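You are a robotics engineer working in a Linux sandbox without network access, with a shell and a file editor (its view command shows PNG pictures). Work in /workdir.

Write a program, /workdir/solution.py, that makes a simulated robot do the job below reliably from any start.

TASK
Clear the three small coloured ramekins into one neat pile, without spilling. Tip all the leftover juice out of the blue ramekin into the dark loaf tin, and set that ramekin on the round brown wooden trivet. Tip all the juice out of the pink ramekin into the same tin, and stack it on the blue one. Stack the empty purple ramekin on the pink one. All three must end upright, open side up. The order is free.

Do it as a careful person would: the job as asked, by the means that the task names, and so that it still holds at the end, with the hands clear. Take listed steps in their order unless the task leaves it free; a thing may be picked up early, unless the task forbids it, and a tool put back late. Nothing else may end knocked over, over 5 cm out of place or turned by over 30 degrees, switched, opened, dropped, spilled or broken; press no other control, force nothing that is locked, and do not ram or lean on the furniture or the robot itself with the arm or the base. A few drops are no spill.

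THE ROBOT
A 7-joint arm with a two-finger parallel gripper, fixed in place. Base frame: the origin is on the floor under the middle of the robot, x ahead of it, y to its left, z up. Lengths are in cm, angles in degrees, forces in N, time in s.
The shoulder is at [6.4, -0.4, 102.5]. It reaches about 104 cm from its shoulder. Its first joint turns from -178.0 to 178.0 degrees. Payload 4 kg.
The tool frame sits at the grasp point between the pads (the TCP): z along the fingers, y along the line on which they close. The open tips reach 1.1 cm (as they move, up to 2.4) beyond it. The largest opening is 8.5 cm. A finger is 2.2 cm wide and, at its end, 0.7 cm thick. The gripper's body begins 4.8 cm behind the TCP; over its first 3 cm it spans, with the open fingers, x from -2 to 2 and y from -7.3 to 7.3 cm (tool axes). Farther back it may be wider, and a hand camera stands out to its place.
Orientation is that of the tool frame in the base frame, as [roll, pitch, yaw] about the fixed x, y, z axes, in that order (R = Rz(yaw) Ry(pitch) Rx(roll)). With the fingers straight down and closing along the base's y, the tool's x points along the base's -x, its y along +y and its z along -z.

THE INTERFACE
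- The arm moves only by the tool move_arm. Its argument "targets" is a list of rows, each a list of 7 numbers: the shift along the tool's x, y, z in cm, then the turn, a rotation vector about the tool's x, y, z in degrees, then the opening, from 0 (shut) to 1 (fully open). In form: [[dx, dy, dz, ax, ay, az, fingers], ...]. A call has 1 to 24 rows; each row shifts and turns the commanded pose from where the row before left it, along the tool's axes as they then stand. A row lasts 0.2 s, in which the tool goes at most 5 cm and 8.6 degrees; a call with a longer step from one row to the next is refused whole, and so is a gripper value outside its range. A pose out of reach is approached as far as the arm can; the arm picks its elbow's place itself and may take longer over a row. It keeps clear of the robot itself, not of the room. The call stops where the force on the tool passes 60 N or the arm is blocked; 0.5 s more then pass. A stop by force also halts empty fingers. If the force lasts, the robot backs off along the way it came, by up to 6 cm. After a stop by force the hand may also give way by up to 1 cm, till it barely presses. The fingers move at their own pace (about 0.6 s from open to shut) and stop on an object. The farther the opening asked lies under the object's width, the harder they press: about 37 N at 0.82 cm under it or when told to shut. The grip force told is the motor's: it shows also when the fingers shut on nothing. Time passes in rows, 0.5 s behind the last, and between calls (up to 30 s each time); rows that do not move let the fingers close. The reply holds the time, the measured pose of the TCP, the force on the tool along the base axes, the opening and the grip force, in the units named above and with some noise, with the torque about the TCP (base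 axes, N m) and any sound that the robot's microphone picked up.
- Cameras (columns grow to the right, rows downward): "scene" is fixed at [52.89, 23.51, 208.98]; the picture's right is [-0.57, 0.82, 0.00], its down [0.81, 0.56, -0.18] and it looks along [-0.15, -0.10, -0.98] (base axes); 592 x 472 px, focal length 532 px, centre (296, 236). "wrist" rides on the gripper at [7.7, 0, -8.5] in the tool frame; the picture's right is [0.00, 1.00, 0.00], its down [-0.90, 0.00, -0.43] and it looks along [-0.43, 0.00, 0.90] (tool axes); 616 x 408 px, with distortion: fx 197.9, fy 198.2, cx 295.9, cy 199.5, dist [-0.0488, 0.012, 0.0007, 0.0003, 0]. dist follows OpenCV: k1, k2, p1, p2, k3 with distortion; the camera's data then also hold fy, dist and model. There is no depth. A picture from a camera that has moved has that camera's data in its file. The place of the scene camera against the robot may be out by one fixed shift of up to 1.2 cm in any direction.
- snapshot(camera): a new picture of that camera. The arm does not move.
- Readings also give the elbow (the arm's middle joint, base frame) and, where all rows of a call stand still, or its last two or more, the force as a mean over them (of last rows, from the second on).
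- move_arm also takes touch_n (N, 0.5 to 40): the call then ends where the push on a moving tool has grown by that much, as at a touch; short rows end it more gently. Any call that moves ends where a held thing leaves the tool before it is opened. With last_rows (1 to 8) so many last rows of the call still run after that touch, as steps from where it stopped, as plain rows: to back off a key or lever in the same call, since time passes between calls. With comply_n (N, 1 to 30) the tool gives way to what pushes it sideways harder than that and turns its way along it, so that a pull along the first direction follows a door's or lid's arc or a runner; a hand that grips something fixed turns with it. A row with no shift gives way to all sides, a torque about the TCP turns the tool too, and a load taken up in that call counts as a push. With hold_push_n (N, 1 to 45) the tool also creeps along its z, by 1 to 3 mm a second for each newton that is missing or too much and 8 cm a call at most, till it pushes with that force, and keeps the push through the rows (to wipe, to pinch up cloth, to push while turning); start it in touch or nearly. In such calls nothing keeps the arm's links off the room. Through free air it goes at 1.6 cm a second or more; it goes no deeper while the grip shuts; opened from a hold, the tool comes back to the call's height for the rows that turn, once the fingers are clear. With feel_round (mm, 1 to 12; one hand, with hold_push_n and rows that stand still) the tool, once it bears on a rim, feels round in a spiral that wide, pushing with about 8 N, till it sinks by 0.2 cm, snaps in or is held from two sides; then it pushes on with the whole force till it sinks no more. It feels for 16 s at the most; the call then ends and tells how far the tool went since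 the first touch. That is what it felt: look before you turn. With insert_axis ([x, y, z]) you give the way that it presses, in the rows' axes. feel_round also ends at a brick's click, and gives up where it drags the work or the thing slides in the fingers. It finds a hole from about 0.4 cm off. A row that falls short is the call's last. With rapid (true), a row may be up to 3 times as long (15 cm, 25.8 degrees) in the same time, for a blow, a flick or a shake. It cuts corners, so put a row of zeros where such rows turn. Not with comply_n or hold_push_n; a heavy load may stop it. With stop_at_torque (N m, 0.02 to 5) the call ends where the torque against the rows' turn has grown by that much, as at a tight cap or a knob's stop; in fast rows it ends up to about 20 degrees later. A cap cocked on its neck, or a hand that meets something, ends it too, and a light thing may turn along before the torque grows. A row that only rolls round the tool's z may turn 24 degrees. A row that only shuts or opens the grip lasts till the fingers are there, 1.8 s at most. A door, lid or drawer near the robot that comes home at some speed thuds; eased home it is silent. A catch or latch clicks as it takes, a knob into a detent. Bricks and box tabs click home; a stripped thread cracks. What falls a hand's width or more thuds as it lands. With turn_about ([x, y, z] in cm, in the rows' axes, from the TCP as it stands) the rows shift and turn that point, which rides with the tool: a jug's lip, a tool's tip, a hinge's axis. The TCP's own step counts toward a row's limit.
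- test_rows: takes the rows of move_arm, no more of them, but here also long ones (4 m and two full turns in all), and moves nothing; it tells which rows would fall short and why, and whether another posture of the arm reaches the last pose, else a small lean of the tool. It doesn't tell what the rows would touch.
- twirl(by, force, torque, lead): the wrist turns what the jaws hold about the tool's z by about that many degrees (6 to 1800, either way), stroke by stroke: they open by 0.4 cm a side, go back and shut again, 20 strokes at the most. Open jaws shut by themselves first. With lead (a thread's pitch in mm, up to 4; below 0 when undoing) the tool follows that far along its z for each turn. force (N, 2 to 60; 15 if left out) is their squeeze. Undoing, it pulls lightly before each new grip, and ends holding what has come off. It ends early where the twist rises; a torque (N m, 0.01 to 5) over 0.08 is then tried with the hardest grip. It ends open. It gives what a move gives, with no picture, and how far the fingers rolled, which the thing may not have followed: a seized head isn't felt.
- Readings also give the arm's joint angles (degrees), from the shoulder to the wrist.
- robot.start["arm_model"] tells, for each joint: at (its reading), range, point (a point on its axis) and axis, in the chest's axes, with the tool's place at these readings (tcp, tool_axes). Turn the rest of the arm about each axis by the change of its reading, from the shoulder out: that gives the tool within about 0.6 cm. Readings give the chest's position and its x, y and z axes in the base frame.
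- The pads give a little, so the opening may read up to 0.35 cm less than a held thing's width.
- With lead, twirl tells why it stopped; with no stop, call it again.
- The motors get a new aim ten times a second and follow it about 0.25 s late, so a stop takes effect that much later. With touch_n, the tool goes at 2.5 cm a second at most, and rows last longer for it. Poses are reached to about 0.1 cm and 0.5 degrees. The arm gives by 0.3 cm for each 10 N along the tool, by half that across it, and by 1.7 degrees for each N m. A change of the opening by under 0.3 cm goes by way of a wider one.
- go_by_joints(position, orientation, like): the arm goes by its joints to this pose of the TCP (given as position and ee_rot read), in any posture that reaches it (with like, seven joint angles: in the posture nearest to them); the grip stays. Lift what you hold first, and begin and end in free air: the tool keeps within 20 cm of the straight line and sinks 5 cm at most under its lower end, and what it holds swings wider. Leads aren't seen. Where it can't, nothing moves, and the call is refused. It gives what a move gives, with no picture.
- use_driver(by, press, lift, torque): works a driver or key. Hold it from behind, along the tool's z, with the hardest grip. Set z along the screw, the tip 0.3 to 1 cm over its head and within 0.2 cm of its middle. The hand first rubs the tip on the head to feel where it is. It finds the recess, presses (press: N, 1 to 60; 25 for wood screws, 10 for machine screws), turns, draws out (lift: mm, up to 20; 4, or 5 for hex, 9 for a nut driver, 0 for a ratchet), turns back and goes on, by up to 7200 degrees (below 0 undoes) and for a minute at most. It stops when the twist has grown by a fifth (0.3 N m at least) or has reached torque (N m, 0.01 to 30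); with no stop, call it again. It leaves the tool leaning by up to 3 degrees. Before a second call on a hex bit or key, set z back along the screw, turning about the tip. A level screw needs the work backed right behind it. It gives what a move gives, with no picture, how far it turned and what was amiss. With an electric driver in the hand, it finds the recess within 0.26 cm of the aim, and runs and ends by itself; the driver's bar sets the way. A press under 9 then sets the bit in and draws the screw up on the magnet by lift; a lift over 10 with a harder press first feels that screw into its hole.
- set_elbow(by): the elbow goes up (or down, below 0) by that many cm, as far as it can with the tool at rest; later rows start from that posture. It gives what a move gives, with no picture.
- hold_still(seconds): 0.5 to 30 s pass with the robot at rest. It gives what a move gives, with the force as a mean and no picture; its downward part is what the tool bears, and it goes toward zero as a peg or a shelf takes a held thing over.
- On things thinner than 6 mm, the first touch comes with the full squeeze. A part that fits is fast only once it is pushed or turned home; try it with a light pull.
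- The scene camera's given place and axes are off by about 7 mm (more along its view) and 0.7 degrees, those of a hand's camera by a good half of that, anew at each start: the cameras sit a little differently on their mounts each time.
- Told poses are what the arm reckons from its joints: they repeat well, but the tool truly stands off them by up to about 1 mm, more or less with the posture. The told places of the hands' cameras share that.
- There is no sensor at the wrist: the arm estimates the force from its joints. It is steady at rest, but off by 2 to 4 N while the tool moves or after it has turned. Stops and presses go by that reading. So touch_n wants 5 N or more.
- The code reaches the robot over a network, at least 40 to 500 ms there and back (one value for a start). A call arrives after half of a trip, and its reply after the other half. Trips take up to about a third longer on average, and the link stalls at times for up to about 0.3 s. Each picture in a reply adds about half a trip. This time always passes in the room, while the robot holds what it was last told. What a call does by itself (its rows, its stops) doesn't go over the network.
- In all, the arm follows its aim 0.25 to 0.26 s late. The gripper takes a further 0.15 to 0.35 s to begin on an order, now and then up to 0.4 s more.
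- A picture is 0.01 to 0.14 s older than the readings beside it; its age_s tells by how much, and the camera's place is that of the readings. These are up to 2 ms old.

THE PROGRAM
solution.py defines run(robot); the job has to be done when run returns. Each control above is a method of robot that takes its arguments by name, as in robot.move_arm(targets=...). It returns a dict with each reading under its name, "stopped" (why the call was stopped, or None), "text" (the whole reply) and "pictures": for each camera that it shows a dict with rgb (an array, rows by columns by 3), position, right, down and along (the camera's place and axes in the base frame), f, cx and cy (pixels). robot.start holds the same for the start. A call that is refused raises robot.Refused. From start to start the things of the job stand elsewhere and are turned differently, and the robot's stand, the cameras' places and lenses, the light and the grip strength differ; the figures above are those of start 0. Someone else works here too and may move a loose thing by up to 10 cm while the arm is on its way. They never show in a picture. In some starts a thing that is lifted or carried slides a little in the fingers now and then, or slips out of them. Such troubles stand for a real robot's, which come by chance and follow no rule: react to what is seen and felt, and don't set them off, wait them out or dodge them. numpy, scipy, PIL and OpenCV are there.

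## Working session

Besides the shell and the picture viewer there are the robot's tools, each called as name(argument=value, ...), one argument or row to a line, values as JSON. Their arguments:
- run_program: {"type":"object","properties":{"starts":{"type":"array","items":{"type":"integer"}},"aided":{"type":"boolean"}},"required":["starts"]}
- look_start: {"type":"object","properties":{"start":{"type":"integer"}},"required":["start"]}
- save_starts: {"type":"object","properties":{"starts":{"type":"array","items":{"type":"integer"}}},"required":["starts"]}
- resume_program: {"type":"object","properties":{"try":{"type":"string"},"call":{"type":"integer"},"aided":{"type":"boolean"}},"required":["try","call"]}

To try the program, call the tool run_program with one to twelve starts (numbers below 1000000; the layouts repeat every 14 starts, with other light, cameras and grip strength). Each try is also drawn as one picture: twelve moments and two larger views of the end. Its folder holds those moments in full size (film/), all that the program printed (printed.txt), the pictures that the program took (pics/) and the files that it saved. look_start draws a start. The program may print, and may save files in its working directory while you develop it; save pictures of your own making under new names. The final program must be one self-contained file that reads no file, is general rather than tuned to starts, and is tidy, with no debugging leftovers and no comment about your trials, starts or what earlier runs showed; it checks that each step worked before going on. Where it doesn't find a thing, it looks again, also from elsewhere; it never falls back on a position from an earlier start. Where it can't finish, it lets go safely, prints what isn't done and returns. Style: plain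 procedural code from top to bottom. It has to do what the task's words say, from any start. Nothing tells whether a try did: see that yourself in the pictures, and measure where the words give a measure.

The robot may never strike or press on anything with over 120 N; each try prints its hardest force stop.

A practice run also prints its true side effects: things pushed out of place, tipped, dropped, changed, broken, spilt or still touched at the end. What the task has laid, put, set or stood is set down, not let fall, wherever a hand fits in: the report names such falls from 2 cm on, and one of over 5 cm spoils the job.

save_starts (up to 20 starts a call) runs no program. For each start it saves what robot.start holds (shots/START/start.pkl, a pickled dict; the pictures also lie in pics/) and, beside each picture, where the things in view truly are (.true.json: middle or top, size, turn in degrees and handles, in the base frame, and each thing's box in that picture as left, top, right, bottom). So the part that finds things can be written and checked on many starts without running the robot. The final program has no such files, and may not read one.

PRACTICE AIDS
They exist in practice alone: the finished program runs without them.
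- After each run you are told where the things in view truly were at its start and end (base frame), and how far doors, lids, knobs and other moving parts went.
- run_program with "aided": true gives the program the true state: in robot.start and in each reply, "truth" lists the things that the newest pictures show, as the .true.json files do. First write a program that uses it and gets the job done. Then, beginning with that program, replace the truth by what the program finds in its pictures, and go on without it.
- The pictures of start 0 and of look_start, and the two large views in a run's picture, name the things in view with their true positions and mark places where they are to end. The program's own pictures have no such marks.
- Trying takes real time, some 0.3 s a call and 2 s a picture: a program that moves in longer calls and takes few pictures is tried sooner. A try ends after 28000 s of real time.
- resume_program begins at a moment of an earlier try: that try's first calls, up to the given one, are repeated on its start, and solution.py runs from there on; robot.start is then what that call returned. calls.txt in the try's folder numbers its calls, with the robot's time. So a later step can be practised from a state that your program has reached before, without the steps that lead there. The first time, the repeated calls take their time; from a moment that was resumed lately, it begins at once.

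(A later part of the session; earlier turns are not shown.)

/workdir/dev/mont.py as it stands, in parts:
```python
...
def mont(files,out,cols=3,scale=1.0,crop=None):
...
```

View /workdir/pics/z.png

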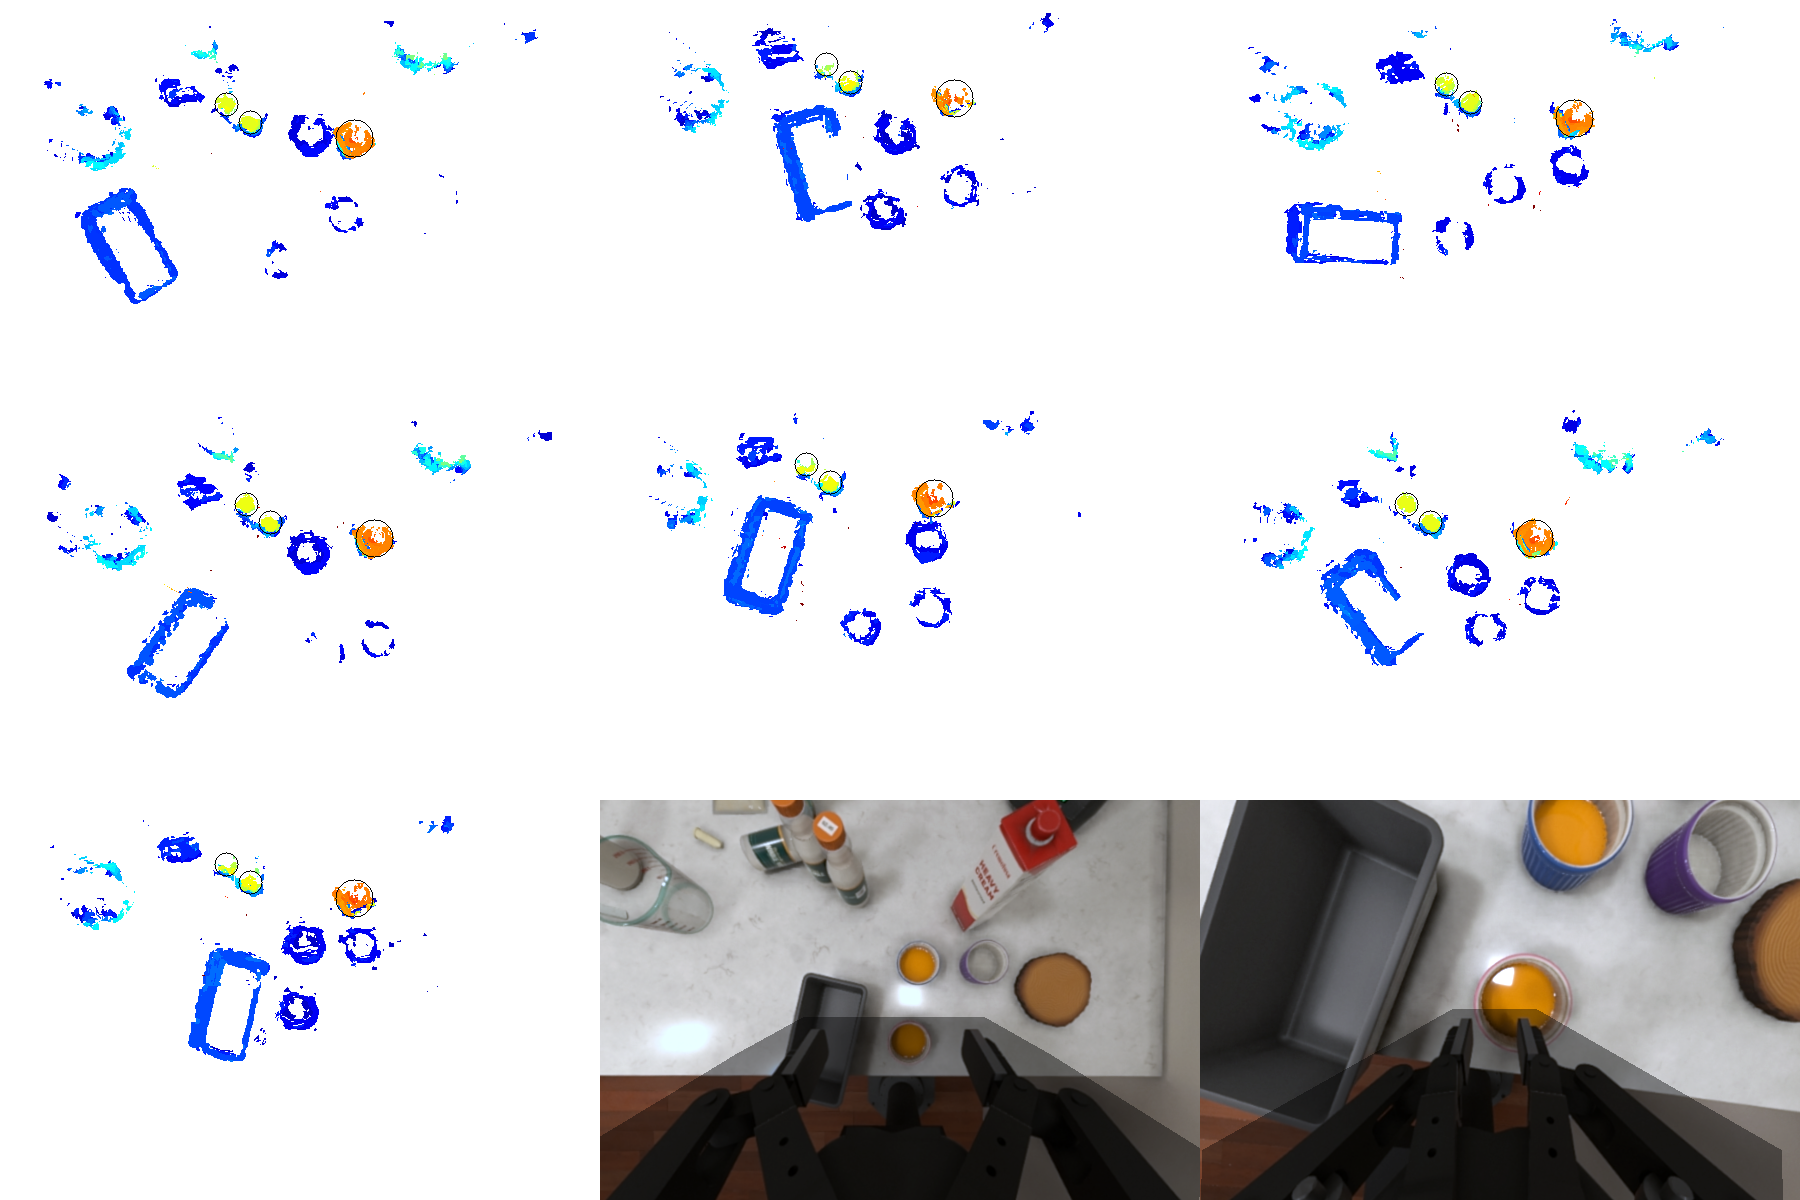

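```bash
cd /workdir; ls; ls dev runs; cat dev/p1_head.py dev/p2_see.py
```

```text
dev
pics
runs
shots
solution.py
start0
dev:
ba.pkl
ba.py
base.py
e1.py
e2.py
e3.py
fc.py
kin.py
mont.py
p1_head.py
p2_see.py
per0.py
t1.py
tp.py

runs:
002_start5
003_start5
004_start5
005_start14
005_start15
005_start16
005_start17
005_start18
005_start19
005_start20
"""Empty the blue and the pink ramekin into the loaf tin and pile all three on the trivet.

A ramekin is wider than the gripper, so it is pinched by its rim, with the hand leaning back.
Lengths are in cm and angles in degrees. A pose is a pair (position, rotation matrix).
A ramekin's own frame sits in the middle of its rim, with z out of the opening.
"""
from types import SimpleNamespace

import cv2
import numpy as np
from scipy.optimize import least_squares
from scipy.spatial.transform import Rotation

UP = np.array([0.0, 0.0, 1.0])
ORDER = ("blue", "pink", "purple")                  # the pile, from the bottom up
HUES = {"blue": (100, 160), "pink": (-5, 38), "purple": (38, 95)}

COUNTER = 91.0
WORK_AREA = ((26, 90), (-58, 58))
CUP_HEIGHT, CUP_RADIUS, CUP_FOOT = 4.6, 4.5, 4.1
GLAZE_RADIUS = 4.28                                 # where the colour meets the white inside
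WALL_RADIUS, WALL_FLARE = 4.15, 4.0                 # the wall where it is pinched
TIN_HALF, TIN_FOOT_HALF, TIN_HEIGHT = (12.5, 6.5), (10.6, 4.7), 7.0
TRIVET_RADIUS, TRIVET_HEIGHT = 7.8, 1.8


class Setback(Exception):
    """A step did not work; the text says how."""


# ---------------------------------------------------------------- geometry

def turn(axis, angle):
    return Rotation.from_rotvec(np.radians(angle) * np.asarray(axis, float)).as_matrix()


def angle_between(rot_a, rot_b):
    return np.degrees(Rotation.from_matrix(rot_a.T @ rot_b).magnitude())


def circle(radius, z=0.0, count=32):
    a = np.linspace(0, 2 * np.pi, count, endpoint=False)
    return np.c_[radius * np.cos(a), radius * np.sin(a), np.full(count, z)]


def rectangle(half, grow, z):
    """Points along the straight sides of a rectangle whose sides are moved out by grow."""
    long = [(x, s * (half[1] + grow), z) for s in (-1, 1) for x in np.linspace(-0.85, 0.85, 12) * half[0]]
    short = [(s * (half[0] + grow), y, z) for s in (-1, 1) for y in np.linspace(-0.7, 0.7, 7) * half[1]]
    return np.array(long + short)


def grid(*axes):
    return np.stack(np.meshgrid(*axes, indexing="ij"), -1).reshape(-1, len(axes))


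def placed(points, spots):
    """The points of a thing, for each of its spots (x, y, yaw)."""
    spots = np.asarray(spots, np.float32).reshape(-1, 1, 3)
    cos, sin = np.cos(np.radians(spots[..., 2])), np.sin(np.radians(spots[..., 2]))
    x, y, z = np.asarray(points, np.float32).T
    return np.stack([spots[..., 0] + cos * x - sin * y, spots[..., 1] + sin * x + cos * y, 0 * cos + z], -1)


# ---------------------------------------------------------------- pictures

def make_view(picture):
    """A picture without distortion, scaled so that the counter is white, with its camera."""
    lens = np.array([[picture["f"], 0, picture["cx"]], [0, picture.get("fy", picture["f"]), picture["cy"]], [0, 0, 1]])
    rgb = cv2.undistort(picture["rgb"], lens, np.array(picture.get("dist", np.zeros(5)))).astype(np.float32)
    pixels = rgb[::4, ::4].reshape(-1, 3)
    pale = pixels[(pixels.min(1) > 0.55 * pixels.max(1)) & (pixels.max(1) < 250)]
    rgb /= np.median(pale[pale[:, 1] >= np.median(pale[:, 1])], 0)
    logs = np.log(cv2.GaussianBlur(rgb, (0, 0), 0.6) + 0.2)
    axes = Rotation.from_matrix([picture["right"], picture["down"], picture["along"]]).as_matrix()
    return SimpleNamespace(rgb=rgb, redness=logs[..., 0] - logs[..., 1], blueness=logs[..., 2] - logs[..., 1],
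                           free=np.ones(rgb.shape[:2], np.float32), lens=lens, axes=axes,
                           place=np.array(picture["position"], float))


def project(view, points):
    q = (points - view.place.astype(points.dtype)) @ (view.lens @ view.axes).T.astype(points.dtype)
    return q[..., :2] / np.maximum(q[..., 2:], 0.5)


def unproject(view, pixels, point, normal):
    """Where the rays of the pixels meet a plane."""
    rays = np.c_[pixels, np.ones(len(pixels))] @ np.linalg.inv(view.lens).T @ view.axes
    return view.place + rays * (((point - view.place) @ normal) / (rays @ normal))[:, None]


def sample(image, pixels):
    """The image at these pixels, 0 outside."""
    flat = pixels.reshape(-1, 2).astype(np.float32)
    rows = np.resize(flat, (len(flat) // 1024 + 1, 1024, 2))
    return cv2.remap(image, rows, None, cv2.INTER_LINEAR).ravel()[:len(flat)].reshape(pixels.shape[:-1])


def hide(view, points):
    """Mark what lies behind the hull of these points as not seen."""
    cv2.fillConvexPoly(view.free, cv2.convexHull(np.round(project(view, points)).astype(np.int32)), 0)


def hide_hand(view, tool, opening):
    half, tip = opening / 2, 2.7 - 1.2 * (opening / 8.5) ** 2
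    side = [(1.5, half + 1.3, tip), (2.2, half + 2.2, tip - 4.2), (2.2, 0.2 * half + 6.9, -6.2), (-2, 7.5, -8)]
    hide(view, tool[0] + np.array([(x, s * y, z) for x, y, z in side for s in (-1, 1)]) @ tool[1].T)


def camera_shift(views, tool, opening):
    """How far the hand camera sits off its told place, in its own axes, from the open fingertips."""
    backlit = np.clip(np.max([view.rgb.mean(2) for view in views], 0), 0.4, 0.75)

    def tips(gap):
        ends = [(0.89 + gap, s * (opening / 2 + y), 1.1) for s in (-1, 1) for y in np.linspace(0.15, 0.55, 5)]
        pads = [(x, s * (opening / 2 - gap), 1.1) for s in (-1, 1) for x in np.linspace(-0.9, 0.7, 5)]
        return tool[0] + np.array(ends + pads) @ tool[1].T

    best = np.zeros(3)
    for span, count in ((1.4, 36), (0.12, 13)):
        shifts = best + grid(*[np.linspace(-span, span, count)] * 3)
        outside, inside = (sample(backlit, project(views[-1], tips(gap) - shifts[:, None])) for gap in (0.06, -0.06))
        scores = (outside - inside).mean(1)
        best = shifts[scores.argmax()]
    return views[-1].axes @ best if scores.max() > 0.12 else None


def tint(view, colour):
    return np.maximum(view.blueness + (-view.redness if colour == "blue" else view.redness), 0)


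# ---------------------------------------------------------------- finding things

def outline_scores(views, images, spots, high, low, full):
    """For each spot, the share of a thing's outline that shows.

    high and low are lists of point sets, on the brighter and on the darker side of the outline.
    A difference of full between the two sides counts as a whole match.
    """
    matched, seen = np.zeros(len(spots)), np.zeros(len(spots))
    points = [placed(each, spots) for each in high + low]
    for view, image in zip(views, images):
        pixels = [project(view, each) for each in points]
        values = [sample(image, each) for each in pixels]
        free = np.min([sample(view.free, each) for each in pixels], 0)
        step = np.max(values[:len(high)], 0) - np.max(values[len(high):], 0)
        matched += (np.clip(step / full, -0.3, 1) * free).mean(1)
        seen += free.mean(1)
    return matched / np.maximum(seen, 0.45 * np.sqrt(len(views)))


def best_spots(score, area, step, yaws=(0,), count=1):
    """The best few spots (x, y, yaw) that lie apart, each with its score."""
    spots = grid(np.arange(*area[0], step), np.arange(*area[1], step), yaws)
    scores = np.concatenate([score(part) for part in np.array_split(spots, len(spots) // 10000 + 1)])
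    fine = np.linspace(-step, step, 9)
    nudges = grid(fine, fine, np.arange(-7, 8) if len(yaws) > 1 else [0])
    found = []
    for _ in range(count):
        near = spots[scores.argmax()] + nudges
        near_scores = score(near)
        found.append((near[near_scores.argmax()], near_scores.max()))
        scores[np.linalg.norm(spots[:, :2] - found[-1][0][:2], axis=1) < 3] = -1
    return sorted(found, key=lambda item: -item[1])


def around(spot, reach):
    return (spot[0] - reach, spot[0] + reach), (spot[1] - reach, spot[1] + reach)


def find_tin(views, area=WORK_AREA):
    """The tin's (x, y, yaw), or None."""
    images = [view.rgb[..., 2].copy() for view in views]

    def scorer(gap):
        outside, inside = ([rectangle(TIN_HALF, grow, COUNTER + TIN_HEIGHT), rectangle(TIN_FOOT_HALF, grow, COUNTER)]
                           for grow in (gap, -gap))
        return lambda spots: outline_scores(views, images, spots, outside, inside, 0.25)

    rough = best_spots(scorer(1.4), area, 2.0, np.arange(0, 180, 10), 3)
    spot, score = max((best_spots(scorer(0.6), around(spot, 1.5), 0.5, spot[2] + np.arange(-6, 7, 3))[0]
                       for spot, _ in rough), key=lambda item: item[1])
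    DBG('tin', spot, score)
    return spot if score > 0.62 else None


def find_trivet(views, area=WORK_AREA):
    """The middle of the trivet's top, or None."""
    images = [view.rgb[..., 2].copy() for view in views]
    top = COUNTER + TRIVET_HEIGHT
    outside = [circle(TRIVET_RADIUS + 0.7, top), circle(TRIVET_RADIUS + 0.7, COUNTER)]
    inside = [circle(TRIVET_RADIUS - 0.7, top)]
    for spot, score in best_spots(lambda spots: outline_scores(views, images, spots, outside, inside, 0.5),
                                  area, 0.8, count=3):
        face = placed(circle(TRIVET_RADIUS - 1.8, top), spot)[0]
        wood = [value for view in views for value in
                sample(view.redness - view.blueness, project(view, face))[sample(view.free, project(view, face)) > 0.9]]
        DBG('trivet', spot, score, np.median(wood) if wood else 0)
        if score > 0.6 and np.median(wood) > 0.35:
            return np.array([spot[0], spot[1], top])
    return None


def rim_pixels(view, image, cup, search):
    """Where the colour begins along a ramekin's rim, looked for within search pixels of the pose cup."""
    def ring(radius, z):
        return project(view, cup[0] + circle(radius, z, 90) @ cup[1].T)

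    pixels = ring(GLAZE_RADIUS, 0)
    along = np.roll(pixels, -1, 0) - np.roll(pixels, 1, 0)
    along /= np.linalg.norm(along, axis=1, keepdims=True)
    out = along[:, ::-1] * (-1, 1)
    # The lens blurs a narrow band of colour, which makes it seem to begin early.
    band = np.max([((ring(radius, z) - pixels) * out).sum(1) for radius, z in
                   ((GLAZE_RADIUS + 0.05, 0), (CUP_RADIUS, -0.2), (CUP_FOOT, -CUP_HEIGHT))], 0)
    early = 1.6 * np.exp(-band / 2.6)
    steps = np.arange(-search - 1, search + 1.01, 0.25)
    lines = pixels[:, None] + out[:, None] * (steps - early[:, None])[..., None]
    profiles = np.mean([sample(image, lines + k * along[:, None]) for k in (-1, 0, 1)], 0)
    rises, steps = profiles[:, 8:] - profiles[:, :-8], steps[4:-4]
    peaks, strengths = steps[rises.argmax(1)], rises.max(1)
    weights = np.maximum(rises - 0.7 * strengths[:, None], 0) * (np.abs(steps - peaks[:, None]) < 1.6) + 1e-9
    edges = pixels + out * ((weights * steps).sum(1) / weights.sum(1))[:, None]
    free = sample(view.free, pixels) > 0.9
    clear = free & (strengths > max(0.015, 0.2 * np.median(strengths))) & (np.abs(peaks) < search)
    return edges[clear], (edges + out)[clear], free.sum()


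def rim_misfit(view, pixels, cup):
    """How many pixels each edge point lies off the rim of a ramekin in that pose."""
    spokes = unproject(view, pixels, cup[0], cup[1][:, 2]) - cup[0]
    lengths = np.linalg.norm(spokes, axis=1)
    on_rim = project(view, cup[0] + spokes * (GLAZE_RADIUS / lengths)[:, None])
    return np.sign(lengths - GLAZE_RADIUS) * np.linalg.norm(on_rim - pixels, axis=1)


def fit_cup(views, colour, guess, slack, searches=(4, 2.5, 2)):
    """The pose of a ramekin near the pose guess, or None.

    slack says how far (x, y, z, tilt about x, tilt about y) may well differ from the guess.
    """
    def pose(change):
        return guess[0] + change[:3], turn(np.r_[change[3:], 0], 1) @ guess[1]

    def misfit(change):
        return np.concatenate([rim_misfit(view, edge[0], pose(change)) for view, edge in zip(views, edges)])

    images = [tint(view, colour) for view in views]
    change = np.zeros(5)
    for search in searches:
        edges = [rim_pixels(view, image, pose(change), search) for view, image in zip(views, images)]
        if sum(len(edge[0]) for edge in edges) < 25:
            return None
        change = least_squares(lambda c: np.r_[misfit(c), 0.5 * c / slack], change, loss="soft_l1", f_scale=0.4,
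                               x_scale=slack).x
    share = (np.abs(misfit(change)) < 1.2).sum() / sum(edge[2] for edge in edges)
    red = sum(sample(view.redness, edge[1]).sum() for view, edge in zip(views, edges) if len(edge[1]))
    blue = sum(sample(view.blueness, edge[1]).sum() for view, edge in zip(views, edges) if len(edge[1]))
    hue = np.degrees(np.arctan2(blue, red))
    DBG('fit', colour, pose(change)[0], change[3:], share, hue, np.median(np.abs(misfit(change))))
    return pose(change) if share > 0.55 and HUES[colour][0] < hue < HUES[colour][1] else None


def find_cup(views, colour, height, area=WORK_AREA, step=0.5):
    """The middle of the rim of an upright ramekin whose rim is at about that height, or None."""
    images = [tint(view, colour) for view in views]
    band, inside = [circle(GLAZE_RADIUS + 0.1, height)], [circle(GLAZE_RADIUS - 0.9, height)]
    for spot, score in best_spots(lambda spots: outline_scores(views, images, spots, band, inside, 0.06),
                                  area, step, count=4):
        DBG('cand', colour, spot, score)
        if score > 0.35:
            cup = fit_cup(views, colour, (np.array([spot[0], spot[1], height]), np.eye(3)), (1, 1, 0.1, 0.1, 0.1))
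            if cup is not None and abs(cup[0][2] - height) < 1:
                return cup[0]
    return None


def raised_points(views):
    """Points that stand above the counter, by stereo between the first view and the others."""
    first = views[0]
    size = first.free.shape[::-1]
    details = [view.rgb - cv2.GaussianBlur(view.rgb, (0, 0), 4) for view in views]
    details = [np.dstack([cv2.GaussianBlur(detail, (0, 0), 0.8), view.free]) for detail, view in zip(details, views)]
    heights = first.place[2] - 1 / np.linspace(1 / 145, 1 / 14, 90)
    corners = grid([100.0, 500.0], [100.0, 300.0])
    costs = np.empty((len(heights), *first.free.shape), np.float16)
    for k, height in enumerate(heights):
        plane = unproject(first, corners, height * UP, UP)
        total, count = 0, 0
        for view, detail in zip(views[1:], details[1:]):
            warp = cv2.getPerspectiveTransform(project(view, plane).astype(np.float32), corners.astype(np.float32))
            other = cv2.warpPerspective(detail, warp, size)
            total += other[..., 3] * cv2.transform(cv2.absdiff(other, details[0]), np.array([[1, 1, 1, 0]]))
            count += other[..., 3]
        costs[k] = cv2.blur(np.where(count > 0.9, total / np.maximum(count, 0.9), 0.2), (7, 7))
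    best, least = costs.argmin(0), costs.min(0).astype(np.float32)
    for k in range(len(heights)):
        costs[k][np.abs(best - k) < 4] = 9
    sure = (costs.min(0) > 1.6 * least + 0.01) & (cv2.erode(first.free, np.ones((9, 9))) > 0)
    rows, columns = np.nonzero(sure & (heights[best] > COUNTER + 3))
    level = unproject(first, np.c_[columns, rows], (first.place[2] - 1) * UP, UP) - first.place
    return first.place + level * (first.place[2] - heights[best[rows, columns]])[:, None]
```

```bash
cd /workdir; cat dev/base.py dev/e2.py dev/e3.py dev/tp.py dev/kin.py dev/mont.py
```

```text
import numpy as np, pickle
from scipy.spatial.transform import Rotation as Rot
LOG=[]
def pose(r):
    return np.array(r['position'],float), Rot.from_euler('xyz',r['ee_rot'],degrees=True).as_matrix()
def rot(axis,deg):
    a=np.array(axis,float); return Rot.from_rotvec(a/np.linalg.norm(a)*np.radians(deg)).as_matrix()
def down(yaw):
    # tool x points at heading yaw
    return rot([0,0,1],yaw)@np.diag([1.,-1,-1])
def rows_of(ps,g):
    out=[]
    for (p0,R0),(p1,R1) in zip(ps[:-1],ps[1:]):
        out.append([*map(float,R0.T@(p1-p0)),*map(float,Rot.from_matrix(R0.T@R1).as_rotvec(degrees=True)),float(g)])
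    return out
class A:
    def __init__(s,robot):
        s.robot=robot; s.r=robot.start; s.g=1.0
    def call(s,rows,**k):
        for i in range(0,len(rows),24):
            s.r=s.robot.move_arm(targets=rows[i:i+24],**k)
            if s.r['stopped']: print('STOP',s.r['stopped']); break
        return s.r
    def go(s,p,R,v=3.5,w=7,**k):
        p0,R0=pose(s.r); p=np.array(p,float)
        rv=Rot.from_matrix(R0.T@R).as_rotvec()
        n=int(np.ceil(max(np.linalg.norm(p-p0)/v*1.3,np.degrees(np.linalg.norm(rv))/w*1.3,1)))
        t=np.linspace(0,1,n+1); t=0.4*t+0.6*(3*t*t-2*t**3)
        ps=[(p0+(p-p0)*u,R0@Rot.from_rotvec(rv*u).as_matrix()) for u in t]
        s.call(rows_of(ps,s.g),**k)
        p1,R1=pose(s.r)
        print('go',np.round(p,2),'err',np.round(p1-p,2),round(np.degrees(Rot.from_matrix(R1.T@R).magnitude()),2),'F',s.r['wrist_force'],s.r['wrist_torque'],'op',s.r['opening'],s.r['grip_force'],s.r['joint angles'],'t',s.r['time'])
        return s.r
    def grip(s,g):
        s.g=g; s.call([[0,0,0,0,0,0,g]]*2); print('grip',g,s.r['opening'],s.r['grip_force'],s.r['wrist_force'],s.r['position'])
    def snap(s,cam,tag=''):
        r=s.robot.snapshot(camera=cam)
        LOG.append((tag,cam,r,dict(s.r,pictures=None)))
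        pickle.dump(LOG,open('log.pkl','wb'))
        return r
def cups(r):
    return [(t['centre'],t['tilt'],t['foot_top_z']) for t in r['truth'] if t['name']=='ramekin']
AL=25
def az(p): return np.degrees(np.arctan2(p[1],p[0]-6))
def hand(yaw,side,lean=4):
    # side=+1: pinch on the left of the cup
    Z=rot([0,0,1],yaw)
    return Z@rot([1,0,0],-side*lean)@rot([0,1,0],-AL)@np.diag([1.,-1,-1]), Z
def grasp(a,c,yaw,side=1):
    R,Z=hand(yaw,side)
    p=c+Z@np.array([-0.45,side*4.15,0.5])
    a.g=0.3
    a.go(p+[0,0,12],R); a.snap('wrist','pre')
    a.go(p+[0,0,4],R); a.snap('wrist','pre2')
    a.go(p,R,v=1.5); a.snap('wrist','open'); a.grip(0)
    r=a.snap('wrist','gripped'); print(cups(r))
    a.go(p+[0,0,9],R,v=1.5)
    r=a.snap('wrist','lifted'); print(cups(r))
    return R.T@(c-p), R.T@Z
def tool_for(hold,c,Rc):
    R=Rc@hold[1].T
    return c-R@hold[0],R
def pour(a,hold,tin,yaw,steps):
    Rc0=rot([0,0,1],yaw); u=-Rc0[:,1]; ax=np.cross([0,0,1],u)
    def at(th):
        Rc=rot(ax,th)@Rc0
        L=np.array([tin[0],tin[1],99.5+4.6*max(0,np.cos(np.radians(th)))+max(0,th-100)*0.55])
        return tool_for(hold,L+Rc[:,1]*4.4,Rc)
    a.go(*at(0),v=2.5)
    a.snap('wrist','overtin')
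    th=0
    for t in steps:
        n=int(np.ceil(abs(t-th)/(3 if t>th else 6)))
        ps=[pose(a.r)]+[at(x) for x in np.linspace(th,t,n+1)[1:]]
        a.call(rows_of(ps,0)); th=t
        r=a.snap('wrist',f'pour{t}'); print(t,cups(r)[:1],a.r['joint angles'],a.r['elbow'],np.round(pose(a.r)[0]-ps[-1][0],2),a.r.get('sound'))
        if t>=100: a.snap('scene',f'pour{t}')
def place(a,hold,c,yaw,drop):
    Z=rot([0,0,1],yaw)
    p,R=tool_for(hold,c,Z)
    a.go(*tool_for(hold,np.array([c[0],c[1],max(c[2]+3,104)]),Z))
    a.go(p+[0,0,2],R); r=a.snap('wrist','above'); print(cups(r))
    cc=min(cups(r),key=lambda q:np.linalg.norm(np.array(q[0])-c-[0,0,-0.3]))
    p[:2]+=c[:2]-np.array(cc[0][:2])
    a.go(p+[0,0,1],R)
    a.go(p-[0,0,drop],R,v=0.25,touch_n=6); print(a.r['position'])
    r=a.snap('wrist','touch'); print(cups(r))
    a.grip(0.25)
    a.go(pose(a.r)[0]+[0,0,6],R,v=1.5)
    r=a.snap('wrist','placed'); print(cups(r))
def run(robot):
    a=A(robot)
    R,_=hand(0,1,0)
    a.r=robot.go_by_joints(position=[48,5,123],orientation=list(Rot.from_matrix(R).as_euler('xyz',degrees=True)),like=[5,0,0,100,0,55,0]); print(a.r['text'])
    a.snap('wrist','survey')
    tin=[52.5,30.7]; tv=np.array([53,-27,92.8])
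    h=grasp(a,np.array([60.4,7.6,95.6]),5)
    pour(a,h,tin,az(tin)-5,[20,40,60,75,85,92,100,110,0])
    place(a,h,tv+[0,0,4.6],-30,1)
    h=grasp(a,np.array([47.1,3.3,95.6]),5)
    pour(a,h,tin,az(tin)-5,[100,0])
    place(a,h,tv+[0,0,9.2],-30,3.5)
    a.go([55,-10,112],hand(0,1)[0])
    h=grasp(a,np.array([55.8,-10,95.6]),-10)
    place(a,h,tv+[0,0,13.5],-30,3.5)
    a.go([40,-20,112],rot([0,0,1],-30)@rot([0,1,0],-70)@down(0)); a.snap('wrist','side')
    a.go([58,5,125],rot([0,1,0],-45)@down(0))
    a.go([68,5,125],rot([0,1,0],-90)@down(0)); a.snap('scene','hand1')
    a.go([68,5,125],rot([1,0,0],-90)@rot([0,1,0],-90)@down(0)); a.snap('scene','hand2')
def hand(yaw,lean,roll=0):
    return rot([0,0,1],yaw)@rot([1,0,0],-roll)@rot([0,1,0],-lean)@np.diag([1.,-1,-1])
def run(robot):
    a=A(robot)
    R=hand(0,25)
    a.r=robot.go_by_joints(position=[35,3,125],orientation=list(Rot.from_matrix(R).as_euler('xyz',degrees=True)),like=[5,-20,0,85,0,90,0]); print(a.r['joint angles'],a.r['time'])
    T=None
    for i,p in enumerate([(35,3,125),(35,-3,125),(30,3,125),(58,3,125),(58,-3,125),(53,3,125)]):
        a.go(p,R); r=a.snap('wrist',f'survey{i}')
    print(robot.test_rows(targets=[[0,0,-5,0,0,0,1],[0,0,3,0,0,30,1]]))
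    print(robot.test_rows(targets=[[0,0,-5,0,0,0,1],[0,0,60,0,0,0,1],[0,0,-60,0,0,0,1],[0,0,0,0,0,200,1]]))
    cs=[t['centre'] for t in robot.start['truth'] if t['name']=='ramekin']
    c=min(cs,key=lambda c:c[0])
    a.g=0.35
    for yaw,z in [(40,118),(-40,118),(-10,108),(10,102)]:
        R=hand(yaw,20,4); p=np.array([c[0],c[1],z])+rot([0,0,1],yaw)@[-2,3,0]
        a.go(p,R); a.snap('wrist','hover')
import pickle,json,time,sys
import numpy as np
np.set_printoptions(precision=2,suppress=True,linewidth=200)
exec(open('p1_head.py').read()+open('p2_see.py').read())
from base import pose
from mont import mont
LOGS=[]
def DBG(*a): LOGS.append(' '.join(str(np.round(x,2)) if not isinstance(x,str) else x for x in a))
ims=[]
for s in range(14,21):
    L=pickle.load(open(f'../runs/005_start{s}/log.pkl','rb'))
    th=json.load(open(f'../shots/{s%14}/pics/000_scene.true.json'))['things']
    tr=[t['centre'] for t in th if t['name']=='ramekin']
    tin=[t for t in th if t['name']=='loaf tin'][0]; tv=[t for t in th if 'top' in t][0]['top']
    V=[make_view(l[2]['pictures']['wrist']) for l in L]
    sh=camera_shift(V[:6],pose(L[5][3]),8.52)
    for v,l in zip(V,L):
        hide_hand(v,pose(l[3]),l[3]['opening']) if 0 else None
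        v.place=v.place+sh@v.axes
        hide_hand(v,pose(l[3]),l[3]['opening'])
    t0=time.time(); LOGS.clear()
    t=find_tin(V[:6]); t1=time.time(); q=find_trivet(V[:6]); t2=time.time()
    print(s,sh,'tin',t-[*tin['centre'][:2],tin['yaw']%180] if t is not None else None,'trivet',q-tv if q is not None else None)
    for c,p in zip(ORDER,tr):
        r=find_cup(V[:6],c,95.6); print('   ',c,r-[p[0],p[1],95.6] if r is not None else None,end='')
    t3=time.time()
    r=find_cup(V[8:9],'pink',95.6,around(tr[1],12),0.25); print('  hover',r-[*tr[1][:2],95.6])
    P=np.vstack([raised_points(V[:3]),raised_points(V[3:6])]); t4=time.time()
    print('   times',np.diff([t0,t1,t2,t3,t4]))
    if s in (14,17): print('\n'.join('      '+l for l in LOGS))
    im=np.full((400,600,3),255,np.uint8)
    P=P[np.argsort(P[:,2])]
    col=cv2.applyColorMap(np.clip((P[:,2]-92)*9,0,255).astype(np.uint8)[:,None],cv2.COLORMAP_JET)[:,0]
    uv=np.c_[300-P[:,1]*4,400-(P[:,0]-5)*4].astype(int); ok=(uv>=0).all(1)&(uv<(600,400)).all(1)
    im[uv[ok,1],uv[ok,0]]=col[ok]
    for d,r in (((17.3,18.5),4.9),((21.3,44.3),3.15),((26,50.3),3.15)): cv2.circle(im,(int(300-(tv[1]+d[1])*4),int(400-(tv[0]+d[0]-5)*4)),int(r*4),(0,0,0))
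    ims.append(im)
for i in (3,9): ims.append(np.clip(V[i].rgb[:,:,::-1]*180*(0.6+0.4*V[i].free[...,None]),0,255).astype(np.uint8)[:400,:600])
mont(ims,'../pics/z.png',3,1)
import numpy as np, pickle
from scipy.spatial.transform import Rotation as Rot
from scipy.optimize import least_squares
from base import rot, down
S=pickle.load(open('/workdir/shots/0/start.pkl','rb'))
M=S['arm_model']; CH=np.array(S['chest position'])
def fk(q,M=M):
    R=np.eye(3); t=np.zeros(3); pts=[]; axs=[]
    for i in range(7):
        p=np.array(M['point'][i])+CH; a=np.array(M['axis'][i])
        pts.append(R@p+t); axs.append(R@a)
        Ri=rot(a,q[i]-M['at'][i]); t=R@(p-Ri@p)+t; R=R@Ri
    return R@(np.array(M['tcp'])+CH)+t, R@np.array(M['tool_axes']).T, np.array(pts), np.array(axs)
def step(q,p,R,it=30,w=None):
    q=np.array(q,float)
    for _ in range(it):
        p1,R1,pts,axs=fk(q)
        e=np.r_[(p-p1)/30,Rot.from_matrix(R@R1.T).as_rotvec()]
        J=np.vstack([np.cross(axs,p1-pts).T/30,axs.T])
        if w is not None: J=J*w
        dq=J.T@np.linalg.solve(J@J.T+1e-4*np.eye(6),e)
        dq*=min(1,0.3/np.abs(dq).max()) if np.abs(dq).max()>0 else 1
        q+=np.degrees(dq)*(1 if w is None else w)
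        if np.abs(e).max()<1e-4: break
    return q
import sys,cv2,numpy as np
def mont(files,out,cols=3,scale=1.0,crop=None):
    ims=[]
    for f in files:
        im=cv2.imread(f) if isinstance(f,str) else f
        if crop: im=im[crop[1]:crop[3],crop[0]:crop[2]]
        im=cv2.resize(im,None,fx=scale,fy=scale,interpolation=cv2.INTER_CUBIC if scale>1 else cv2.INTER_AREA)
        if isinstance(f,str): cv2.putText(im,f.split('/')[-1][:-4],(3,14),0,0.5,(0,255,0),1)
        ims.append(im)
    h=max(i.shape[0] for i in ims); w=max(i.shape[1] for i in ims)
    rows=(len(ims)+cols-1)//cols
    M=np.zeros((h*rows,w*cols,3),np.uint8)
    for k,i in enumerate(ims): M[k//cols*h:k//cols*h+i.shape[0],k%cols*w:k%cols*w+i.shape[1]]=i
    cv2.imwrite(out,M)
if __name__=='__main__':
    mont(sys.argv[4:],sys.argv[1],int(sys.argv[2]),float(sys.argv[3]))
```

```bash
cd /workdir/dev; python3 - <<'E'
import pickle,json,cv2,numpy as np
from mont import mont
ims=[]
for s in (14,17,20):
    L=pickle.load(open(f'../runs/005_start{s}/log.pkl','rb'))
    for i in (0,3):
        ims.append(L[i][2]['pictures']['wrist']['rgb'][:,:,::-1].copy())
mont(ims,'../pics/z.png',2,1.3)
for s in range(14):
    th=json.load(open(f'../shots/{s}/pics/000_scene.true.json'))['things']
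    print(s,[ (t['name'][:6],t.get('centre',t.get('top'))[:2]) + ((t['yaw'],) if t['name']=='loaf tin' else ()) for t in th])
print(json.dumps(th[0]));print(json.dumps([t for t in th if t['name']=='loaf tin']))
E
```

```text
0 [('rameki', [71.0, -2.7]), ('loaf t', [43.0, 41.7], 29.0), ('wood s', [53.0, -32.0]), ('rameki', [39.6, 4.7]), ('rameki', [51.4, -11.2])]
1 [('rameki', [71.0, 0.5]), ('loaf t', [64.0, 20.0], 16.0), ('wood s', [63.0, -32.0]), ('rameki', [52.2, 3.7]), ('rameki', [57.7, -15.3])]
2 [('rameki', [63.3, -17.6]), ('loaf t', [45.3, 37.7], 86.0), ('wood s', [58.0, -37.0]), ('rameki', [45.3, 11.6]), ('rameki', [58.3, -1.4]), ('lid', [75.3, -18.5])]
3 [('rameki', [66.2, -2.6]), ('loaf t', [43.2, 28.9], -35.0), ('wood s', [53.0, -37.0]), ('rameki', [42.1, -6.2]), ('rameki', [44.9, -20.0]), ('lid', [70.3, -18.5]), ('orange', [74.3, 7.3]), ('cream ', [70.3, -18.5]), ('small ', [74.3, 7.3])]
4 [('rameki', [69.4, -7.1]), ('loaf t', [66.0, 32.7], 162.0), ('wood s', [63.0, -27.0]), ('rameki', [47.9, 9.6]), ('rameki', [52.6, -7.9]), ('wood s', [63.0, -27.0])]
5 [('rameki', [60.4, 7.6]), ('loaf t', [52.5, 30.7], 39.0), ('wood s', [53.0, -27.0]), ('rameki', [47.1, 3.3]), ('rameki', [55.8, -10.0]), ('lid', [70.3, -8.5]), ('orange', [74.3, 17.3]), ('cream ', [70.3, -8.5])]
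6 [('rameki', [68.2, -1.5]), ('loaf t', [52.7, 17.5], -13.0), ('wood s', [63.0, -32.0]), ('rameki', [51.7, 0.4]), ('rameki', [68.4, -15.5])]
7 [('rameki', [70.4, -4.9]), ('loaf t', [44.9, 21.7], 161.0), ('wood s', [53.0, -37.0]), ('rameki', [43.5, -14.6]), ('rameki', [38.2, -33.9]), ('lid', [70.3, -18.5]), ('wood s', [53.0, -37.0]), ('cream ', [70.3, -18.5])]
8 [('rameki', [54.1, 9.4]), ('loaf t', [50.1, 27.1], -167.0), ('wood s', [53.0, -27.0]), ('rameki', [42.9, -5.5]), ('rameki', [58.5, -5.2]), ('lid', [70.3, -8.5]), ('orange', [74.3, 17.3]), ('cream ', [70.3, -8.5])]
9 [('rameki', [73.2, 0.2]), ('loaf t', [43.8, 25.0], -153.0), ('wood s', [53.0, -32.0]), ('rameki', [47.4, 6.3]), ('rameki', [40.7, -17.1]), ('orange', [74.3, 12.3]), ('orange', [79.0, 18.3])]
10 [('rameki', [59.4, 4.7]), ('loaf t', [47.9, 31.5], 3.0), ('wood s', [58.0, -32.0]), ('rameki', [43.1, 2.0]), ('rameki', [57.4, -10.8])]
11 [('rameki', [70.6, 7.1]), ('loaf t', [48.4, 30.6], 171.0), ('wood s', [53.0, -27.0]), ('rameki', [58.4, -11.0]), ('rameki', [44.3, -5.9]), ('lid', [70.3, -8.5]), ('cream ', [70.3, -8.5]), ('orange', [74.3, 17.3])]
12 [('rameki', [61.0, 4.1]), ('loaf t', [55.9, 28.0], -101.0), ('wood s', [58.0, -32.0]), ('rameki', [48.5, -15.5]), ('rameki', [60.8, -12.1])]
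13 [('rameki', [75.8, 1.3]), ('loaf t', [54.6, 18.7], -90.0), ('wood s', [58.0, -32.0]), ('rameki', [53.6, -0.9]), ('rameki', [45.8, -13.2]), ('lid', [75.3, -13.5])]
{"name": "ramekin", "centre": [75.8, 1.3, 93.3], "size": [9.0, 8.8, 4.6], "yaw": 32.0, "tilt": 0, "foot_top_z": [91.0, 95.6], "box": [358, 269, 398, 309]}
[{"name": "loaf tin", "centre": [54.6, 18.7, 94.5], "size": [25.0, 13.0, 7.0], "yaw": -90.0, "tilt": 0, "foot_top_z": [91.0, 98.0], "box": [284, 142, 368, 240]}]
```

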